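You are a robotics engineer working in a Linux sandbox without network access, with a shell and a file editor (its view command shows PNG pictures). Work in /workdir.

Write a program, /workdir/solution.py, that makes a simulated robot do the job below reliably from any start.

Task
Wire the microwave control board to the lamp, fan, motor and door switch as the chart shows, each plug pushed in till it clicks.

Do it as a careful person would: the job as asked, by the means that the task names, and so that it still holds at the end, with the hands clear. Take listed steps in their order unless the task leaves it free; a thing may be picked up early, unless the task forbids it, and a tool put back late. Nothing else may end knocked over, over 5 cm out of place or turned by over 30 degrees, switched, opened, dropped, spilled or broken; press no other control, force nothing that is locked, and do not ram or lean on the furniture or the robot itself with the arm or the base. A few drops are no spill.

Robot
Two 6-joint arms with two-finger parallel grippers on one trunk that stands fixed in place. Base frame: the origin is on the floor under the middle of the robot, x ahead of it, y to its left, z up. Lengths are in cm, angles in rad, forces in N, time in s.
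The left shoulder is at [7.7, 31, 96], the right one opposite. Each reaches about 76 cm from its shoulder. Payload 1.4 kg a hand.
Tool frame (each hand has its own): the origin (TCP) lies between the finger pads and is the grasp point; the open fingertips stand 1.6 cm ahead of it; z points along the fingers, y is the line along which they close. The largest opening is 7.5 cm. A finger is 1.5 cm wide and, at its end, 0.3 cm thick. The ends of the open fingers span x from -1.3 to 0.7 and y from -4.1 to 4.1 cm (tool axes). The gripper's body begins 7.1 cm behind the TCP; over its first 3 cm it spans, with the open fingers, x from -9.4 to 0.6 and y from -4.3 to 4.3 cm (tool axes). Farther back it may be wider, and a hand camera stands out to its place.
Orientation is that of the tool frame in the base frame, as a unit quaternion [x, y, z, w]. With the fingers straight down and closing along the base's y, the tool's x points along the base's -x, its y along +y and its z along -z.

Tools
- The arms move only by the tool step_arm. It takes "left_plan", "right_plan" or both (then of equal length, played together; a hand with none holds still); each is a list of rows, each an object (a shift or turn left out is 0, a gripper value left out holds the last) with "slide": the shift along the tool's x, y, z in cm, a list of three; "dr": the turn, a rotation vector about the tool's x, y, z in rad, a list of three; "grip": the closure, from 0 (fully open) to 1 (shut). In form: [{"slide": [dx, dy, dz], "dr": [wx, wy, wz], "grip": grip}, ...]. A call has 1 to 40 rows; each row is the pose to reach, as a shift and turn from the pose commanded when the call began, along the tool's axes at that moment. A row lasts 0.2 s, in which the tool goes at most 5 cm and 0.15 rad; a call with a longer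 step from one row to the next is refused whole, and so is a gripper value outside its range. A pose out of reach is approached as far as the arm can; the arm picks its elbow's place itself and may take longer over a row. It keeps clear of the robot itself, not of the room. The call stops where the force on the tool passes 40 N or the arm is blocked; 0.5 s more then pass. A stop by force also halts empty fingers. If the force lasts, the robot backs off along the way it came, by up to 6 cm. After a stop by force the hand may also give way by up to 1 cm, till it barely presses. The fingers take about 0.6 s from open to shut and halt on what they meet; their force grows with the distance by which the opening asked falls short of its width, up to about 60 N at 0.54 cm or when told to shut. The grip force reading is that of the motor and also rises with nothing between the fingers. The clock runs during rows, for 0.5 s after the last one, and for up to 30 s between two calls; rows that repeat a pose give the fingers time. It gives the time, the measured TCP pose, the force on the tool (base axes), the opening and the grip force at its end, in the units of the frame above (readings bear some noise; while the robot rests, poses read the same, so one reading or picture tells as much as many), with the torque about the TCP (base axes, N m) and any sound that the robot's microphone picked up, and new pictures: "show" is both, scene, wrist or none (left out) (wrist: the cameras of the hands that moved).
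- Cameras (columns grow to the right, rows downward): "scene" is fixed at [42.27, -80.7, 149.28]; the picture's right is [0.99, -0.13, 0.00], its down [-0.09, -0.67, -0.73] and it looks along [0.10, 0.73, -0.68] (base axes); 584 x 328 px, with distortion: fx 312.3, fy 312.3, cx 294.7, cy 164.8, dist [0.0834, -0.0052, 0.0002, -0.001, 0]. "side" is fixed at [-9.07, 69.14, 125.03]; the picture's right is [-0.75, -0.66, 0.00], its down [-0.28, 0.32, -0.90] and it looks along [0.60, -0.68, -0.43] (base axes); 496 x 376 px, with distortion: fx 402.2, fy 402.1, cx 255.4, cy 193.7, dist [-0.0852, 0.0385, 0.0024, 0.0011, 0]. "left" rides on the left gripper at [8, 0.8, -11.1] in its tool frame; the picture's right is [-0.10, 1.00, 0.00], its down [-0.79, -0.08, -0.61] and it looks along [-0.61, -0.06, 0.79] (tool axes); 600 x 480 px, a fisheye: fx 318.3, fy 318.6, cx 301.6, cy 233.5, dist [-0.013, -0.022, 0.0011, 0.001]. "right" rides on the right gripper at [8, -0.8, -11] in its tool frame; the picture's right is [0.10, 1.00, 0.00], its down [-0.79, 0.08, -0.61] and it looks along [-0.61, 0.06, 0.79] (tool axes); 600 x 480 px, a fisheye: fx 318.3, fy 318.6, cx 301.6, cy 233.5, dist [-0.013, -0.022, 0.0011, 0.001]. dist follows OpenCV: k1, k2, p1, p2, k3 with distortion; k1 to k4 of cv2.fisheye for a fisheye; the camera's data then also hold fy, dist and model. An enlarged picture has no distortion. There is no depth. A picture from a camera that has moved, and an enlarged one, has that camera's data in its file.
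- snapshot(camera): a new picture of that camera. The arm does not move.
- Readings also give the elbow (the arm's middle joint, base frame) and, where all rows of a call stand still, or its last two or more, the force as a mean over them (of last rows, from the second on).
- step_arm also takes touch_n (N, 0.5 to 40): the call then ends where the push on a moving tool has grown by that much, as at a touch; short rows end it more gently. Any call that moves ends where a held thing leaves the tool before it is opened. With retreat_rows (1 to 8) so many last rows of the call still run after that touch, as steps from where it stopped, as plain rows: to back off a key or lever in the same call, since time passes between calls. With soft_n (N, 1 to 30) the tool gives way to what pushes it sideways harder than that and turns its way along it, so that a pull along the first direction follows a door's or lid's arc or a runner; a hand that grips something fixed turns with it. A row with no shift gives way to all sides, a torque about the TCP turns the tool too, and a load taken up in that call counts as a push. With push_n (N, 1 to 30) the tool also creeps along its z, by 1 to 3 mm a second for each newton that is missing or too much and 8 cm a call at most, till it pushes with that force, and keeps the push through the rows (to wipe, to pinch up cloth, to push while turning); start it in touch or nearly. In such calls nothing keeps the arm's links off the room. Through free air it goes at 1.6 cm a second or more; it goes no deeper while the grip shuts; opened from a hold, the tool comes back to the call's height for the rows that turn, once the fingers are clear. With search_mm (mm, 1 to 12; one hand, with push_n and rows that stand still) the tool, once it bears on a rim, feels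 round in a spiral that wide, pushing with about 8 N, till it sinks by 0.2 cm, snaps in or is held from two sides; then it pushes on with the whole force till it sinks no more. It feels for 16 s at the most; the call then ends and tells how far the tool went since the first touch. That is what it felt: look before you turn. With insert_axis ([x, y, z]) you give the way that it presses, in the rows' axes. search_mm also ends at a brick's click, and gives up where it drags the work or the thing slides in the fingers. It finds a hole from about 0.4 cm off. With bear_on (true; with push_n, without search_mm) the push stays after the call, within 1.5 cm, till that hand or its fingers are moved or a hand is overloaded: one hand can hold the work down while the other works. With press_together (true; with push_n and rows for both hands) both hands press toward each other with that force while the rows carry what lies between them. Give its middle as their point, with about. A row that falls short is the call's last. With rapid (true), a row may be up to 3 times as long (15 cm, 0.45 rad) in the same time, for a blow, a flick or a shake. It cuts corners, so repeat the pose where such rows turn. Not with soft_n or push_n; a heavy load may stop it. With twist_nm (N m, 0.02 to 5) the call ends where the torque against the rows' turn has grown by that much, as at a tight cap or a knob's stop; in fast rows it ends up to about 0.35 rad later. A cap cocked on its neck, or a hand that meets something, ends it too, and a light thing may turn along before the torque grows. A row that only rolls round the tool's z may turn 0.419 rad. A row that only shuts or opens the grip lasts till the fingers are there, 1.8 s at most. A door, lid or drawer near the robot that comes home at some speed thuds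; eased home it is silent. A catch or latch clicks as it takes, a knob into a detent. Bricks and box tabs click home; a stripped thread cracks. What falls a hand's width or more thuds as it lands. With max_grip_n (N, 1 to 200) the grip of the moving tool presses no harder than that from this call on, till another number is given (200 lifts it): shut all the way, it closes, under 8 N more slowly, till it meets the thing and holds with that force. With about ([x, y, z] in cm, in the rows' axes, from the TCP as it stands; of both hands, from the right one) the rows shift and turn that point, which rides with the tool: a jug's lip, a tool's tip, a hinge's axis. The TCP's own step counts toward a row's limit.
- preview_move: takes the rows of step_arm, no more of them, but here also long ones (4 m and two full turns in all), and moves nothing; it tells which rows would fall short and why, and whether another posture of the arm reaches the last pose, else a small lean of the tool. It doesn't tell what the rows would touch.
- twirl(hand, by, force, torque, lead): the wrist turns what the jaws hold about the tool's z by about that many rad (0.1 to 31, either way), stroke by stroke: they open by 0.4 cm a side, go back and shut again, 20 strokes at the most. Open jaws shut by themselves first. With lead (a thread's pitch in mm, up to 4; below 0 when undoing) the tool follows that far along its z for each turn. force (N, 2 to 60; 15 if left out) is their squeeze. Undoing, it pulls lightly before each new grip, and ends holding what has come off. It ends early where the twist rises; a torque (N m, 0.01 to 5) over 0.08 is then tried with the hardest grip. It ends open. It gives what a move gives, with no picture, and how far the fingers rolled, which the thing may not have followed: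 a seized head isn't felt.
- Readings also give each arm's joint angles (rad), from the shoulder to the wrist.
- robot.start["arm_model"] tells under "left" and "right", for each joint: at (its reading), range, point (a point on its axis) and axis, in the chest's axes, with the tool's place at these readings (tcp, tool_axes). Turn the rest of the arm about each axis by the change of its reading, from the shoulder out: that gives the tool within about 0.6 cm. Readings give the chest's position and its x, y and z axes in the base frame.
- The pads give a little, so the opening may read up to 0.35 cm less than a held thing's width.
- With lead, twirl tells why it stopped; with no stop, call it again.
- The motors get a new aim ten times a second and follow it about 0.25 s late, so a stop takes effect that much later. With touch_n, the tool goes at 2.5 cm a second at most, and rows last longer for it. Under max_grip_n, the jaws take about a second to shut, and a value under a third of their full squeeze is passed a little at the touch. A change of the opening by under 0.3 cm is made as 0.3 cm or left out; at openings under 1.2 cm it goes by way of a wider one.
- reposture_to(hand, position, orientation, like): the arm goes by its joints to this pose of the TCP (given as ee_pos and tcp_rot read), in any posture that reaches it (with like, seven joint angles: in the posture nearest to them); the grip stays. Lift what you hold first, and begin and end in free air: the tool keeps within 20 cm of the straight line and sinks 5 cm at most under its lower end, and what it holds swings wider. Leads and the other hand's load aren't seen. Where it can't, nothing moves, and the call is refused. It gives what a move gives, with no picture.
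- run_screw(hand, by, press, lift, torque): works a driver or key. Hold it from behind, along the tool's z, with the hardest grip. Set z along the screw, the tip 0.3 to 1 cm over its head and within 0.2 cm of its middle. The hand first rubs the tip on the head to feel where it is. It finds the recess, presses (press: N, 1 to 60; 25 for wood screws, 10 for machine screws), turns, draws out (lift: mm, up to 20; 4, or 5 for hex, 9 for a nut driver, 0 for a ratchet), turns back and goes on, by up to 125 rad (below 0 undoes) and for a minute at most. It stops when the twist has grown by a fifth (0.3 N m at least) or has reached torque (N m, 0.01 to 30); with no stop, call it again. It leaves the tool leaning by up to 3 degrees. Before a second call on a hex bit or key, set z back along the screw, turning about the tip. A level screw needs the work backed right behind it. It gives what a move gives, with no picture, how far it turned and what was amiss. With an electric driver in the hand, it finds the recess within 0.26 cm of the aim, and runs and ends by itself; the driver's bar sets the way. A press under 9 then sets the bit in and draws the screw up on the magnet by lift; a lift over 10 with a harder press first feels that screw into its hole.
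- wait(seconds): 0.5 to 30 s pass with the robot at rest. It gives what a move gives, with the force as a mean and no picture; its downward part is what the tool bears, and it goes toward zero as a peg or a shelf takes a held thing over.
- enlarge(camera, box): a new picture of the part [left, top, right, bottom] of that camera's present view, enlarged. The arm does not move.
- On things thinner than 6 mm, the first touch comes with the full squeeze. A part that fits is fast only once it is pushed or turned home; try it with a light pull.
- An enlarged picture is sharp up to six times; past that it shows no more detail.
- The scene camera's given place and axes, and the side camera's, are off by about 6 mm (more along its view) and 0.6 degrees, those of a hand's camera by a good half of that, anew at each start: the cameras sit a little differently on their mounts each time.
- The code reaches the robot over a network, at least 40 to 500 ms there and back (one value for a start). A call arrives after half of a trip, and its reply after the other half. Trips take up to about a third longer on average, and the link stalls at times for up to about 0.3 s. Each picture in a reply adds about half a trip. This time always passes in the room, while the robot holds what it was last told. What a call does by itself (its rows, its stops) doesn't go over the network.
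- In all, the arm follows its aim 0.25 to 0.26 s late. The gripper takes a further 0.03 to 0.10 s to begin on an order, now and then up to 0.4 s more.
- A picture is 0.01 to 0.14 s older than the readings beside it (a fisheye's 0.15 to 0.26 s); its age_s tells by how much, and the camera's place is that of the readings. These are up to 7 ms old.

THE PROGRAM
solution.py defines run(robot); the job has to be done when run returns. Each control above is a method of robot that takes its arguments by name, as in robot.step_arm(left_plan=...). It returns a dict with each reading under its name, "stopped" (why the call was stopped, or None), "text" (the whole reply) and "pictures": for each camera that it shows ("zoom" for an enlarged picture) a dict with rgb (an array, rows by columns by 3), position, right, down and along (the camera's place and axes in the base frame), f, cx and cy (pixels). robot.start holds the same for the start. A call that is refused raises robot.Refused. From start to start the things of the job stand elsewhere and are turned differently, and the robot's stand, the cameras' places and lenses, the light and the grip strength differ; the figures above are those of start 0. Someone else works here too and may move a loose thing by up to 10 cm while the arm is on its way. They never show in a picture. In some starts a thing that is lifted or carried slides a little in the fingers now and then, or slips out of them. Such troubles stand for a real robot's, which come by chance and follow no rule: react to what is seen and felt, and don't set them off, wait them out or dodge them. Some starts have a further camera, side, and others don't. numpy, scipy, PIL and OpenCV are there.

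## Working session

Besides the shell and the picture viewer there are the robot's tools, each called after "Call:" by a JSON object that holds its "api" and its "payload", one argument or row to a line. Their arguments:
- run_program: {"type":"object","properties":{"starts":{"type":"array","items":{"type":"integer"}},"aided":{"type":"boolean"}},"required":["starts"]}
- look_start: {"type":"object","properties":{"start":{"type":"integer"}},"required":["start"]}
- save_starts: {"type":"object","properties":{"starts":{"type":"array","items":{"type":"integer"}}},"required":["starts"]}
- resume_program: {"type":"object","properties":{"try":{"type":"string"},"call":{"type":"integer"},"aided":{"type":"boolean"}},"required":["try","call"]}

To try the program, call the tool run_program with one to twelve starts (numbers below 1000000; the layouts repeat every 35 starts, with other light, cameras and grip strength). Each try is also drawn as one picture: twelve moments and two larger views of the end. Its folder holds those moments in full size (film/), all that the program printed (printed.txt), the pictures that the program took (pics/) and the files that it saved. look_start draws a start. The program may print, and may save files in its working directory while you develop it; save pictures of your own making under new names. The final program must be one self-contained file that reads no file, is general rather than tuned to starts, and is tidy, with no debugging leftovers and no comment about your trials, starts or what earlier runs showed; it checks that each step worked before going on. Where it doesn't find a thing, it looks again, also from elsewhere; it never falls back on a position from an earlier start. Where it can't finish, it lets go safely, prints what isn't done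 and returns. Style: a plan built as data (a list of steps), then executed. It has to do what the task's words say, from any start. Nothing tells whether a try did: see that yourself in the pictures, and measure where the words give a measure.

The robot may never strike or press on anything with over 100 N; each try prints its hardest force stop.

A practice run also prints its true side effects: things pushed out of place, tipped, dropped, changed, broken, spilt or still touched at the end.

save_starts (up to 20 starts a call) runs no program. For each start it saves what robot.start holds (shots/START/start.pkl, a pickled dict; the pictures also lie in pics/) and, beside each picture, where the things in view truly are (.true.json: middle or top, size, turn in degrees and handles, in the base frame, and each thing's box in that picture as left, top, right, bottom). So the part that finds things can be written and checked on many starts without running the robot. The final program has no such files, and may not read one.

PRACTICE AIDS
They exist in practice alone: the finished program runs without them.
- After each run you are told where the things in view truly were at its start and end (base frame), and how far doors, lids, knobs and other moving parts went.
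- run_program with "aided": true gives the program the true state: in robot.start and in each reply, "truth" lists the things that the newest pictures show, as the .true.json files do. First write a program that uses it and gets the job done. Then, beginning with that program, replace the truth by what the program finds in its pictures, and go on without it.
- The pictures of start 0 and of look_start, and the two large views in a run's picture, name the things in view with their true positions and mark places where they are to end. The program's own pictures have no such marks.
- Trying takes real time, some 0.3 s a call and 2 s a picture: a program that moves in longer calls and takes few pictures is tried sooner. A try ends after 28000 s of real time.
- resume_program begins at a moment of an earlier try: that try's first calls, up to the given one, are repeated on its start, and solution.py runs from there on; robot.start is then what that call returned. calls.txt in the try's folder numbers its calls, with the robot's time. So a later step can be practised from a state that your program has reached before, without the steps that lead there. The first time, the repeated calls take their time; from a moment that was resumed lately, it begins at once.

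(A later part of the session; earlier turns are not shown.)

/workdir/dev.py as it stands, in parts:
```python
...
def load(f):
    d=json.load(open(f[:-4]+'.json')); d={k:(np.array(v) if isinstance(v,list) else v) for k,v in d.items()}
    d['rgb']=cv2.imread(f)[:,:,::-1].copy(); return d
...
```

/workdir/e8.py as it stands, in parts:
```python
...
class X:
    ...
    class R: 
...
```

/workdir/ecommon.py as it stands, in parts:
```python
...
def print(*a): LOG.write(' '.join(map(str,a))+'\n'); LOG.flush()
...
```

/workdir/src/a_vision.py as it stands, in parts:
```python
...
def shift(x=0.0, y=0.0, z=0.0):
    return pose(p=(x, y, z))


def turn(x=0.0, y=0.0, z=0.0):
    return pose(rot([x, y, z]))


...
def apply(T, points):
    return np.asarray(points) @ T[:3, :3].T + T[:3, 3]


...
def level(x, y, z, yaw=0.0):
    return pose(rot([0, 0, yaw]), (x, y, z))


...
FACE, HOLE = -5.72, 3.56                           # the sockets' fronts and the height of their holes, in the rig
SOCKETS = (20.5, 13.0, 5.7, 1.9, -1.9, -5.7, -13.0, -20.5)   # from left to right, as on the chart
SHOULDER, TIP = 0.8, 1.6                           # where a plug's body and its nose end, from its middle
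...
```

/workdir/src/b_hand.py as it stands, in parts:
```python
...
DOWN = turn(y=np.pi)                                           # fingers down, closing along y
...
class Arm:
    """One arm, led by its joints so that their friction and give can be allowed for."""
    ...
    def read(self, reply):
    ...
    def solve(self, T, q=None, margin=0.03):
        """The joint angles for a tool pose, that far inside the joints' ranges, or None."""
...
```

```bash
cd /workdir/runs/018* && tail -n +14 log.txt | grep -v '^inhand\|^settle' | sed 's/ None \[\] False//; s/\.  */. /g; s/^rig.*NOSE/NOSE/; s/   */ /g' | cut -c1-260
```

```text
NOSE [-2.27 -0.76 -0.02 -0.02 0.45 -0.6 ]
NOSE [-0.69 -0.06 -0.17 0.13 0.43 -0.36]
NOSE [-0.05 -0.17 -0.02 -0.34 -0.36 -0.06]
NOSE [-0.17 -0.01 0.07 -0.07 0.1 0.03]
TRUE [51.8, -3.4] -98.0 [(-0.02, 1.9, 3.6, 0.0, 92)]
15 0 [-0.01 0.06 0.1 -0.36 0.13 0.26] [-4.9 1.2 -5.1] []
 TRUE [51.8, -3.4] -98.0 [(0.08, 1.91, 3.6, 0.0, 92)]
17 0 [ 0.02 0.06 0.08 -0.46 0.17 0.21] [-4.6 3.4 -4.9] []
 TRUE [51.8, -3.4] -98.0 [(0.18, 1.93, 3.6, 0.0, 92)]
19 0 [ 0.03 0.09 0.09 -0.55 0.22 0.22] [-3.1 1.1 -4.6] []
 TRUE [51.8, -3.4] -98.0 [(0.18, 1.93, 3.6, 0.0, 91)]
21 0 [ 0.05 0.07 0.08 -0.55 0.22 0.22] [-4.6 1.1 -4.2] []
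 TRUE [51.8, -3.4] -98.0 [(0.18, 1.93, 3.6, 0.0, 91)]
23 0 [ 0.05 0.06 0.09 -0.64 0.27 0.18] [-4.8 1. -4.4] []
 TRUE [51.8, -3.4] -98.0 [(0.18, 1.93, 3.6, 0.0, 91)]
25 0 [ 0.28 0.03 0.1 -0.94 0.04 0.33] [-1.4 -0.5 -6. ] []
 TRUE [51.8, -3.4] -98.0 [(0.38, 1.95, 3.6, 0.0, 91)]
25 8 [ 0.71 0.05 0.09 -1.63 -0.26 0.61] [-4.6 1.4 -0.4] ['heard: snap']
 TRUE [51.9, -3.4] -98.0 [(0.69, 1.9, 3.6, 1.0, 92)]
28 15 [ 0.73 0.06 0.08 -1.73 0.01 0.45] [-5.7 1.1 -0.2] []
 TRUE [51.9, -3.4] -98.0 [(0.69, 1.9, 3.6, 0.0, 91)]
32 20 [ 0.74 0.05 0.11 -1.83 0.37 0.15] [-3.3 0.7 -0.1] []
 TRUE [51.9, -3.4] -98.0 [(0.69, 1.9, 3.6, 0.0, 91)]
36 25 [ 0.74 0.09 0.11 -2.01 0.94 0.03] [-5.2 -0.3 -1.5] []
 TRUE [51.9, -3.4] -98.0 [(0.69, 1.9, 3.6, 0.0, 90)]
```

```bash
cd /workdir
cat > lay.py <<'E'
import sys; sys.path.insert(0,'/workdir/src')
exec(open('/workdir/src/a_vision.py').read()+open('/workdir/src/b_hand.py').read())
import pickle, json, glob
np.set_printoptions(suppress=True,precision=1,linewidth=200,legacy='1.25')
def layout(n):
    st=pickle.load(open(f'/workdir/shots/{n}/start.pkl','rb')); th={}
    for f in glob.glob(f'/workdir/shots/{n}/pics/*.true.json'):
        for e in json.load(open(f))['things']: th[(e['name'],tuple(e['centre']))]=e
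    return st,list(th.values())
class Rb:
    def __init__(s,st): s.start=st
def hold(pitch): return shift(-0.85,0,-0.3) @ turn(y=-pitch) @ DOWN @ shift(-0.65,0,-1.6)
E
cat > t7.py <<'E'
exec(open('lay.py').read())
for n in range(35):
    st,th=layout(n); A={s:Arm(Rb(st),s) for s in ('left','right')}
    if n==0: print(A['left'].limits.T)
    g=lambda k:[e for e in th if k in e['name']]
    if not g('rig') : print(n,'no rig'); continue
    r=g('rig')[0]; R=level(*r['centre'][:2],74,np.radians(r['yaw']+90)); c=g('chart')
    def minp(a,P):
        for p in range(22,46,3):
            q=a.solve(P@hold(np.radians(p)))
            if q is not None and q[2]>0.45: return p
        return 99
    out=[minp(A[s],R@shift(FACE-SHOULDER,SOCKETS[k],HOLE)) for s,k in (('left',0),('left',3),('left',4),('right',2),('right',5),('right',7))]
    pl=[]
    for col,s in (('yellow','left'),('blue','left'),('green','right'),('red','right')):
        ps=sorted(g(col+' harness plug'),key=lambda e:abs(e['centre'][1]))
        if ps: e=ps[0]; pl.append(f"{col[0]}{minp(A[s],level(*e['centre'],np.radians(e['yaw']+90)))}({apply(inv(R),e['centre'])[0]:.0f},{apply(inv(R),e['centre'])[1]:.0f},{e['yaw']-r['yaw']:.0f})")
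    print(n,np.array(r['centre'][:2]),int(r['yaw']+90),'chart',(apply(inv(R),c[0]['centre'])[:2],int(c[0]['yaw']-r['yaw'])) if c else '',out,*pl)
E
python3 t7.py
```

```text
[[-2.6 -1.5  0.  -1.5  0.  -2.1]
 [ 3.   2.1  3.1  1.5  3.1  2.1]]
0 no rig
1 [55.3 -8.6] -9 chart  [22, 22, 25, 22, 22, 22] y28(6,28,-5) b22(-2,38,-29) g22(11,-25,-6) r22(2,-36,44)
2 no rig
3 [51.6  3.7] 1 chart  [22, 22, 22, 22, 22, 22] y22(6,29,-28) b25(14,28,-4) g22(3,-32,-33) r22(-8,-27,0)
4 no rig
5 no rig
6 no rig
7 [51.6  3.4] 5 chart  [22, 22, 22, 22, 22, 22] y37(19,15,13) b37(21,37,17) g22(1,-31,12) r40(16,-43,-6)
8 no rig
9 [51.8 -8. ] -9 chart  [22, 22, 22, 22, 22, 22] y22(-5,27,18) b22(-6,40,20) g22(13,-31,-1) r22(8,-41,-19)
10 [52.6  2.3] 3 chart  [22, 22, 22, 22, 22, 22] y22(10,26,-10) b22(-1,40,19) g22(7,-32,-15) r31(13,-35,-26)
11 [52.8  1. ] -9 chart  [22, 22, 22, 22, 22, 22] y22(-1,30,12) b99(15,42,15) g22(4,-27,-13) r25(18,-35,3)
12 [53.4  5.5] 4 chart  [22, 22, 22, 25, 22, 22] y22(3,30,27) b22(-4,37,2) g22(-0,-27,-20) r22(-7,-36,16)
13 no rig
14 [54.8  2.1] 7 chart  [22, 22, 22, 22, 22, 22] y40(18,18,13) b22(-8,37,-45) g22(-1,-27,-2) r22(-7,-30,-4)
15 [55.9  6.9] -5 chart  [22, 22, 22, 43, 22, 22] y22(-8,28,9) b22(2,30,20) g22(-4,-27,31) r22(3,-36,10)
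16 no rig
17 no rig
18 no rig
19 [54.3  0.8] -12 chart  [22, 22, 22, 28, 22, 22] y22(-10,26,-14) b40(11,33,18) g22(11,-25,21) r22(5,-33,-8)
20 no rig
21 no rig
22 no rig
23 no rig
24 [50.3  2.4] 0 chart (array([19.8,  2.3]), 1) [22, 22, 22, 22, 22, 22] y22(-0,28,-7) b22(7,42,32) g22(3,-29,17) r22(-2,-36,-19)
25 [53.7  3. ] 8 chart  [22, 22, 22, 22, 22, 22] y22(1,27,11) b37(19,22,19) g22(-4,-29,1) r34(11,-32,-7)
26 no rig
27 no rig
28 [56.4 13.1] 7 chart  [22, 22, 22, 99, 25, 22] y22(-9,28,-18) b34(14,34,32) g22(-13,-30,-42) r22(-15,-39,-41)
29 [56.2 -2.4] -1 chart  [22, 22, 22, 22, 22, 22] y22(1,27,7) b22(6,35,-4) g22(-4,-28,12) r22(7,-41,-16)
30 no rig
31 no rig
32 [53.2 -7.6] -10 chart  [22, 22, 22, 22, 22, 22] y22(-10,28,46) b22(2,30,30) g22(12,-28,-19) r22(5,-36,29)
33 [54.   6.8] 10 chart  [22, 22, 22, 25, 22, 22] y22(2,29,15) b31(19,30,15) g22(-7,-29,-11) r40(11,-27,-27)
34 [53.4  2.9] 8 chart  [22, 22, 22, 22, 22, 22] y34(19,20,-1) b22(-2,42,-15) g22(5,-28,16) r22(-5,-36,4)
```

```bash
cd /workdir && ls && cat build.sh && cat src/a_vision.py
```

```text
armx.py
ba0.py
ba1.py
ba2.py
build.sh
cal1.py
dev.py
dev2.py
e1.py
e2.py
e3.py
e4.py
e5.py
e6.py
e7.py
e8.py
e9.py
ecommon.py
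exp.py
fits.pkl
kin.py
lay.py
m.png
m2.png
mont.py
old
pics
runs
shots
solution.py
src
start0
t1.py
t2.py
t3.py
t4.py
t5.py
t6.py
t7.py
tip_006_start13_left.png
tip_006_start13_right.png
tip_006_start1_left.png
tip_006_start1_right.png
vis.py
#!/bin/bash
# build.sh            -> a b c d with debug lines
# build.sh final      -> without debug lines
# build.sh FILE       -> a b (c) + FILE
cd /workdir
if [ "$1" = final ]; then cat src/[a-d]_*.py | grep -v '#D$' > solution.py
elif [ -z "$1" ]; then cat src/[a-d]_*.py > solution.py
else cat src/[a-c]_*.py "$1" > solution.py; fi
python3 -c "import ast;ast.parse(open('/workdir/solution.py').read())" && wc -l solution.py
"""Wire the microwave control board: plug four two-ended harnesses into the test rig as the chart shows.

Lengths are in cm and angles in rad. A pose is a 4 x 4 matrix. The frames of the rig and of a plug have
x along the way a plug goes in, y to the left and z up.
"""
import cv2
import numpy as np
from numpy.linalg import inv, norm
from scipy.spatial import ConvexHull
from scipy.spatial.transform import Rotation

# ---------------------------------------------------------------- geometry


def rot(vector):
    return Rotation.from_rotvec(vector).as_matrix()


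def rotvec(R):
    return Rotation.from_matrix(R).as_rotvec()


def pose(R=np.eye(3), p=(0, 0, 0)):
    T = np.eye(4)
    T[:3, :3], T[:3, 3] = R, p
    return T


def shift(x=0.0, y=0.0, z=0.0):
    return pose(p=(x, y, z))


def turn(x=0.0, y=0.0, z=0.0):
    return pose(rot([x, y, z]))


def twist(v):
    return pose(rot(v[3:]), v[:3])


def untwist(T):
    return np.r_[T[:3, 3], rotvec(T[:3, :3])]


def apply(T, points):
    return np.asarray(points) @ T[:3, :3].T + T[:3, 3]


def unit(v):
    return v / np.maximum(norm(v, axis=-1, keepdims=True), 1e-12)


def heading(T):
    return np.arctan2(T[1, 0], T[0, 0])


def level(x, y, z, yaw=0.0):
    return pose(rot([0, 0, yaw]), (x, y, z))


def blend(A, B, t):
    """The pose at the share t of the straight way from A to B."""
    return pose(rot(rotvec(B[:3, :3] @ A[:3, :3].T) * t) @ A[:3, :3], A[:3, 3] + (B[:3, 3] - A[:3, 3]) * t)


# ---------------------------------------------------------------- pictures

# Paints as (lightness, hue in degrees, chroma) against the grey table, in log-opponent colour.
PAINTS = dict(table=(0, 0, 0), white=(0.25, 0, 0), label=(0.08, 0, 0), black=(-0.65, 0, 0), wood=(0, 68, 0.42),
              pcb=(-0.2, 172, 0.5), relay=(-0.1, -118, 0.5), yellow=(0, 84, 1.0), blue=(-0.18, -118, 0.64),
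              red=(-0.3, 34, 0.88), green=(-0.24, 153, 0.44))
OPPONENT = np.array([[0.2, 0.2, 0.2], [0.71, -0.71, 0], [0.41, 0.41, -0.82]], np.float32)


def paint_tone(name):
    light, hue, chroma = PAINTS[name]
    return np.array([light, chroma * np.cos(np.radians(hue)), chroma * np.sin(np.radians(hue))])


class View:
    """A picture with its lens. Its tone is given against the grey of the table."""

    def __init__(self, picture, grey=None):
        self.rgb = picture["rgb"]
        axes = np.array([picture["right"], picture["down"], picture["along"]]).T
        self.given = pose(Rotation.from_matrix(axes).as_matrix(), picture["position"])
        self.f = np.array([picture["f"], picture.get("fy", picture["f"])])
        self.c = np.array([picture["cx"], picture["cy"]])
        self.lens = [*picture["dist"][::-1], 1] if picture.get("model") == "fisheye" else None
        self.scale = max(1.0, self.f[0] / 640)
        tone = np.log(cv2.GaussianBlur(self.rgb.astype(np.float32), (0, 0), 0.7) + 12) @ OPPONENT.T
        if grey is None:
            grey = np.median(tone[(tone[..., 0] > 2.5) & (norm(tone[..., 1:], axis=2) < 0.25)], axis=0)
        self.grey, self.tone = grey, tone - grey
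        self.size = np.array(tone.shape[1::-1])

    def project(self, X):
        if self.lens is None:
            return X[..., :2] / np.maximum(X[..., 2:], 1e-3) * self.f + self.c
        r = np.maximum(np.hypot(X[..., 0], X[..., 1]), 1e-9)
        a = np.minimum(np.arctan2(r, X[..., 2]), 1.4)
        return X[..., :2] * (a * np.polyval(self.lens, a * a) / r)[..., None] * self.f + self.c

    def ray(self, uv):
        m = (np.asarray(uv, float) - self.c) / self.f
        if self.lens is not None:
            r = a = np.maximum(norm(m, axis=-1, keepdims=True), 1e-9)
            for _ in range(5):
                a = np.minimum(r / np.polyval(self.lens, a * a), 1.4)
            m = m * np.tan(a) / r
        return unit(np.concatenate([m, np.ones_like(m[..., :1])], axis=-1))

    def shows(self, uv, margin=3):
        inside = ((uv > margin) & (uv < self.size - 1 - margin)).all(axis=-1)
        return inside if self.lens is None else inside & (norm(uv - self.c, axis=-1) < 0.99 * self.f[0] - margin)

    def mask(self, paint):
        _, hue, chroma = PAINTS[paint]
        a, b = self.tone[..., 1], self.tone[..., 2]
        off = (np.degrees(np.arctan2(b, a)) - hue + 180) % 360 - 180
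        return ((np.abs(off) < (10 if paint == "yellow" else 16)) & (np.hypot(a, b) > 0.5 * chroma)).astype(np.uint8)


def sample(image, uv):
    uv = uv.astype(np.float32)
    return cv2.remap(image, uv[..., 0], uv[..., 1], cv2.INTER_LINEAR, borderMode=cv2.BORDER_REPLICATE)


def block(xs, ys, zs, radius=0.0):
    """The corners of a box, with its edges rounded by the radius."""
    arc = np.radians([0, 30, 60, 90]) if radius else [0.0]
    ball = radius * np.array([(np.cos(a) * np.cos(b), np.sin(a) * np.cos(b), np.sin(b)) for a in arc for b in arc])
    middle, half = np.mean([xs, ys, zs], axis=1), np.ptp([xs, ys, zs], axis=1) / 2 - radius
    return np.concatenate([middle + (half + ball) * (x, y, z) for x in (-1, 1) for y in (-1, 1) for z in (-1, 1)])


def rod(*rings):
    """The corners of a twelve-sided rod along x, from rings (x, radius)."""
    return np.array([(x, r * np.cos(a), r * np.sin(a)) for x, r in rings for a in np.arange(12) * np.pi / 6])


def both(half):
    return -half, half


class Model:
    """A thing made of convex parts (paint, corners). A part with no paint only hides."""

    def __init__(self, parts, spacing):
        self.tones = np.array([paint_tone(p) if p else [np.nan] * 3 for p, _ in parts] + [paint_tone("table")])
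        planes, edges = [], []
        for paint, corners in parts:
            hull = ConvexHull(corners)
            planes.append(np.unique(hull.equations.round(6), axis=0))
            for i, neighbours in enumerate(hull.neighbors if paint else ()):
                for j in neighbours[neighbours > i]:
                    a, b = corners[np.intersect1d(hull.simplices[i], hull.simplices[j])]
                    if norm(a - b) > 0.14 and norm(hull.equations[i] - hull.equations[j]) > 1e-3:
                        count = int(np.clip(norm(a - b) / spacing, 2 + (norm(a - b) > 0.5), 17 / spacing))
                        for t in (np.arange(count) + 0.8) / (count + 0.6):
                            edges.append([*(a + t * (b - a)), *unit(b - a), *hull.equations[i], *hull.equations[j]])
        self.planes, self.first = np.concatenate(planes), np.cumsum([0] + [len(p) for p in planes[:-1]])
        self.points, self.along, self.face_a, self.face_b = np.split(np.array(edges), [3, 6, 10], axis=1)

    def cast(self, eye, rays):
        """The part that each ray meets first (-1 for none), and how far off."""
        rate = rays @ self.planes[:, :3].T + 1e-12
        t = -(self.planes @ [*eye, 1]) / rate
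        near = np.maximum.reduceat(np.where(rate < 0, t, -1e6), self.first, axis=1)
        far = np.minimum.reduceat(np.where(rate > 0, t, 1e6), self.first, axis=1)
        t = np.where((near <= far) & (near > 0), near, 1e6)
        return np.where(t.min(axis=1) < 1e6, t.argmin(axis=1), -1), t.min(axis=1)

    def outline(self, T, hidden=None, view=None):
        """The edge points seen with the model at T in the camera: places, directions across, steps in tone."""
        eye = inv(T)[:, 3]
        rim = (self.face_a @ eye > 0) != (self.face_b @ eye > 0)
        if view is not None:
            rim &= view.shows(view.project(apply(T, self.points)))
        points, rays = self.points[rim], self.points[rim] - eye[:3]
        across = unit(np.cross(self.along[rim], rays))
        (a, ta), (b, tb) = (self.cast(eye[:3], unit(rays + s * across)) for s in (0.001, -0.001))
        step = np.nan_to_num(self.tones[a] - self.tones[b])
        seen = (np.minimum(ta, tb) > norm(rays, axis=1) - 0.03) & (norm(step, axis=1) > 0.12)
        if hidden is not None:
            seen &= ~hidden(apply(T, points))
        return points[seen], across[seen], step[seen]


def find_edges(view, T, points, across, step, reach):
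    """Look across each outline point for its step in tone. Gives the pixels, the normals and which were found."""
    uv = view.project(apply(T, points))
    t = unit(view.project(apply(T, points + 0.01 * np.cross(across, unit(points - inv(T)[:3, 3])))) - uv)
    n = np.c_[-t[:, 1], t[:, 0]]
    n *= np.sign(((view.project(apply(T, points + 0.01 * across)) - uv) * n).sum(axis=1))[:, None]
    gap = int(round(6 * np.sqrt(view.scale)))
    way = np.arange(-int(2 * reach) - gap, int(2 * reach) + gap + 1) / 2
    line = uv[:, None] + n[:, None] * way[:, None]
    profile = sum(sample(view.tone, line + (k * view.scale * t)[:, None]) for k in (-1, 0, 1)) / 3
    profile = (profile * (step / (step ** 2).sum(axis=1)[:, None])[:, None]).sum(axis=2)
    rise, way = profile[:, gap:] - profile[:, :-gap], (way[gap:] + way[:-gap]) / 2
    mid = rise[:, 1:-1]
    merit = np.minimum(mid, 0.6) * (1 - 0.5 * (way[1:-1] / (reach + gap / 4)) ** 2)
    merit = np.where((mid >= rise[:, 2:]) & (mid > rise[:, :-2]), merit, 0)
    j, rows = merit.argmax(axis=1) + 1, np.arange(len(uv))
    a, b, c = rise[rows, j - 1], rise[rows, j], rise[rows, j + 1]
    offset = way[j] + np.clip(0.25 * (a - c) / np.minimum(a - 2 * b + c, -1e-6), -0.5, 0.5)
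    return uv + n * offset[:, None], n, merit.max(axis=1) > 0.15


def fit(pairs, T, spread, hidden=None, prior=None, reaches=(7, 4, 3, 2)):
    """Refine a thing's pose T in the camera by its edges, from pairs of model and view. It is held near the prior
    by the spread of each of its six freedoms. Gives the pose and the share of the outline that is borne out."""
    prior, stiffness = T if prior is None else prior, 1 / np.square(spread)
    for reach in reaches:
        matches, total = [], 0
        for model, view in pairs:
            points, across, step = model.outline(T, hidden, view)
            if len(points):
                uv, n, found = find_edges(view, T, points, across, step, reach * view.scale)
                matches.append((view, points[found], uv[found], n[found]))
                total += len(points)
        if total < 20:
            return T, 0.0

        def misses(T):
            return np.concatenate([((v.project(apply(T, P)) - uv) * n).sum(axis=1) / v.scale for v, P, uv, n in matches])

        for width in (0.5, 0.5, 0.3, 0.3):
            r = misses(T)
            J = np.array([misses(T @ twist(d)) - r for d in np.eye(6) * 1e-4]).T / 1e-4
            w = 4 / (1 + (r / (width * reach)) ** 2) ** 2
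            T = T @ twist(-np.linalg.solve(J.T @ (J * w[:, None]) + np.diag(stiffness),
                                           J.T @ (w * r) + stiffness * untwist(inv(prior) @ T)))
    return T, (np.abs(misses(T)) < 1).sum() / total


def best_pose(model, view, poses, sway, hidden=None, blur=2.5):
    """Of the poses, each with the camera swayed by up to that angle, the one whose outline lies best on edges."""
    image = cv2.GaussianBlur(view.tone, (0, 0), blur)
    slopes = [cv2.Sobel(image, cv2.CV_32F, dx, 1 - dx, scale=blur / 3.2) for dx in (1, 0)]
    count = int(sway * view.f[0] / (1.3 * blur))
    angles = np.arange(-count, count + 1) * 1.3 * blur / view.f[0]
    sways = Rotation.from_rotvec([(x, y, 0) for x in angles for y in angles]).as_matrix()
    ranked = []
    for T in poses:
        outline = model.outline(T, hidden)
        keep = np.flatnonzero(view.shows(view.project(apply(T, outline[0])), -10))
        if len(keep) < 20:
            ranked.append((0.0, T))
            continue
        points, across, step = (a[keep[::1 + len(keep) // 300]] for a in outline)
        X = apply(T, points)
        n = unit(view.project(apply(T, points + 0.01 * across)) - view.project(X))
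        uv = view.project(np.einsum("kij,nj->kni", sways, X))
        step = step / (step ** 2).sum(axis=1)[:, None]
        rise = sum((sample(slopes[k], uv) * step).sum(axis=2) * n[:, k] for k in (0, 1))
        merit = (np.clip(rise, -0.3, 0.6) * view.shows(uv)).mean(axis=1)
        ranked.append((merit.max(), pose(sways[merit.argmax()]) @ T))
    return [T for _, T in sorted(ranked, key=lambda item: -item[0])]


# ---------------------------------------------------------------- the things

TABLE = 74.0                                       # height of the bench
FACE, HOLE = -5.72, 3.56                           # the sockets' fronts and the height of their holes, in the rig
SOCKETS = (20.5, 13.0, 5.7, 1.9, -1.9, -5.7, -13.0, -20.5)   # from left to right, as on the chart
SHOULDER, TIP = 0.8, 1.6                           # where a plug's body and its nose end, from its middle
COLOURS = ("yellow", "blue", "green", "red")


def rig_model(spacing):
    boxes = [("wood", both(5.74), both(23.5), (0.2, 2.0)), ("pcb", (-5.6, 4.0), both(8.47), (2.46, 2.62)),
             ("relay", (0.75, 3.47), (3.48, 6.78), (2.62, 5.0)),
             (None, (-1.5, 5.7), (9.5, 16.5), (2, 7.2)), (None, (0, 4), (18.8, 22.4), (2, 7.2)),
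             (None, (-0.5, 5), (-15.6, -10.4), (2, 4)), (None, (0, 4), (-22, -19), (2, 3.6)),
             (None, (0.5, 4.2), (-6.8, 2.5), (2.6, 4.3))]
    for y in SOCKETS:
        boxes += [("white", (FACE, FACE + 1.7), (y - 1.19, y + 1.19), (2.62 if abs(y) < 8 else 2.0, 4.58)),
                  ("black", (FACE - 0.001, FACE), (y - 0.565, y + 0.565), (HOLE - 0.36, HOLE + 0.36)),
                  ("label", (-5.741, -5.74), (y - 1.72, y + 1.72), (0.48, 1.72))]
    return Model([(paint, block(*ranges)) for paint, *ranges in boxes], spacing)


def plug_model(colour):
    return Model([(colour, block((-1.6, SHOULDER), both(0.745), both(0.655), 0.11)),
                  ("white", block((SHOULDER - 0.01, TIP - 0.03), both(0.505), both(0.302))),
                  ("black", rod((-1.59, 0.339), (-2.3, 0.339), (-2.35, 0.29))),
                  (None, rod((-2.34, 0.23), (-3.8, 0.3))),
                  *((colour, block((x - 0.046, x + 0.046), both(0.78), both(0.66))) for x in (-1.25, -0.95, -0.65))], 0.07)


RIG, RIG_CLOSE = rig_model(0.35), rig_model(0.1)
PLUGS = {colour: plug_model(colour) for colour in COLOURS}


def on_plane(camera, rays, z):
    """Where rays of a camera meet the level plane at height z."""
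    d = rays @ camera[:3, :3].T
    return camera[:3, 3] + d * ((z - camera[2, 3]) / np.minimum(d[..., 2:], -1e-3))


def thick_spots(view, camera, colour, z):
    """The places at height z where a patch of that colour is as thick as a plug, the thickest first."""
    mask = cv2.morphologyEx(view.mask(colour), cv2.MORPH_CLOSE, np.ones((3, 3), np.uint8))
    depth = cv2.GaussianBlur(cv2.distanceTransform(np.pad(mask, 1), cv2.DIST_L2, 5)[1:-1, 1:-1], (0, 0), view.scale)
    v, u = np.nonzero((depth >= cv2.dilate(depth, np.ones((5, 5), np.uint8))) & (depth > 1.5))
    rays = view.ray(np.c_[u, v])
    places = on_plane(camera, rays, z)
    radii = depth[v, u] * norm(places - camera[:3, 3], axis=1) / view.f[0]
    if view.lens is None:
        radii *= rays[:, 2] ** 1.5
    spots = []
    for i in np.argsort(-radii):
        if 0.42 < radii[i] < 1.35 and all(norm(places[i] - p) > 1.5 for p in spots):
            spots.append(places[i])
    return spots


def plug_marks(view, T, colour):
    """How well a plug at T in the camera has its colour on the body, a pale nose and a dark boot (0 to 1)."""
    model, eye = PLUGS[colour], inv(T)[:3, 3]
    grid = np.stack(np.meshgrid(np.arange(-2.15, 1.6, 0.1), (-0.2, 0, 0.2), (-0.15, 0.15)), axis=-1).reshape(-1, 3)
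    box, _ = model.cast(eye, unit(grid - eye))
    uv = view.project(apply(T, grid))[None]
    tone, painted = sample(view.tone, uv)[0], sample(view.mask(colour), uv)[0] > 0
    body = (box == 0) | (box > 3)
    light = np.median(tone[body, 0]) - PAINTS[colour][0]
    pale = (norm(tone[:, 1:], axis=1) < 0.6 * PAINTS[colour][2]) & (tone[:, 0] > light - 0.1)
    parts = [painted[body], pale[box == 1], (tone[:, 0] < light - 0.3)[box == 2]]
    return np.mean([part.mean() for part in parts if len(part) > 3])


def find_plug(view, camera, colour, spot, hidden=None, yaws=np.arange(0, 6.28, 0.2618)):
    """Fit a plug that lies near a spot, flat or on its side. Gives its pose in the camera and the fit's merit."""
    model, best = PLUGS[colour], (None, 0.0)
    blur = 0.09 * view.f[0] / norm(spot - camera[:3, 3])
    for roll in (0, np.pi / 2):
        poses = [inv(camera) @ level(*spot, yaw) @ shift(0.4) @ turn(x=roll) for yaw in yaws]
        for T in best_pose(model, view, poses, 0.6 / norm(spot - camera[:3, 3]), hidden, max(blur, 1.2))[:3]:
            T, merit = fit([(model, view)], T, (1, 1, 1, 0.07, 0.07, 0.2), hidden, reaches=(6, 4, 3, 2, 2))
            merit *= min(1.0, 0.15 + plug_marks(view, T, colour))
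            if merit > best[1]:
                best = (T, merit)
    return best


def find_rig(view, camera, hidden):
    """Search a wide picture for the rig by its green board. Gives its pose in the camera and the fit's merit."""
    mask = cv2.morphologyEx(view.mask("pcb"), cv2.MORPH_CLOSE, np.ones((5, 5), np.uint8))
    count, labels, stats, _ = cv2.connectedComponentsWithStats(cv2.morphologyEx(mask, cv2.MORPH_OPEN, np.ones((5, 5), np.uint8)))
    best = (None, 0.0)
    for label in 1 + np.argsort(-stats[1:, cv2.CC_STAT_AREA])[:2]:
        v, u = np.nonzero(labels == label)
        x, y, _ = np.median(on_plane(camera, view.ray(np.c_[u, v]), TABLE + 2.6), axis=0)
        poses = [inv(camera) @ level(x, y, TABLE + dz, yaw) @ shift(1) for yaw in np.arange(-0.6, 0.61, 0.04) for dz in (-1, 1)]
        for T in best_pose(RIG, view, poses, 0.12, hidden, 3.0)[:3]:
            found = fit([(RIG, view)], T, (3, 3, 3, 0.2, 0.2, 0.2), hidden, reaches=(9, 7, 5, 4, 3, 2))
            best = max(best, found, key=lambda item: item[1])
        if best[1] > 0.55:
            break
    return best


def behind_gripper(mount, width):
    """A test for the points in a hand camera's frame that its own gripper hides."""
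    eye = mount[:3, 3]

    def hidden(X):
        d = apply(mount, X) - eye
        d = np.where(np.abs(d) < 1e-6, 1e-6, d)
        t = (0.65 - eye[0]) / d[:, 0]
        out, z = np.abs(eye[1] + t * d[:, 1]) - width / 2, eye[2] + t * d[:, 2]
        hit = (t > 0) & (t < 1.1) & ((z < -3.3) & (out < 3.6) | (z < 1.8) & (out > -0.1) & (out < 1.1 - 0.4 * z))
        for side in (-1, 1):
            t = (side * (width / 2 - 0.1) - eye[1]) / d[:, 1]
            x, z = eye[0] + t * d[:, 0], eye[2] + t * d[:, 2]
            hit |= (t > 0) & (t < 1) & (z < 1.8) & (x < 0.8) & (x > z - 2.1)
        return hit

    return hidden
```

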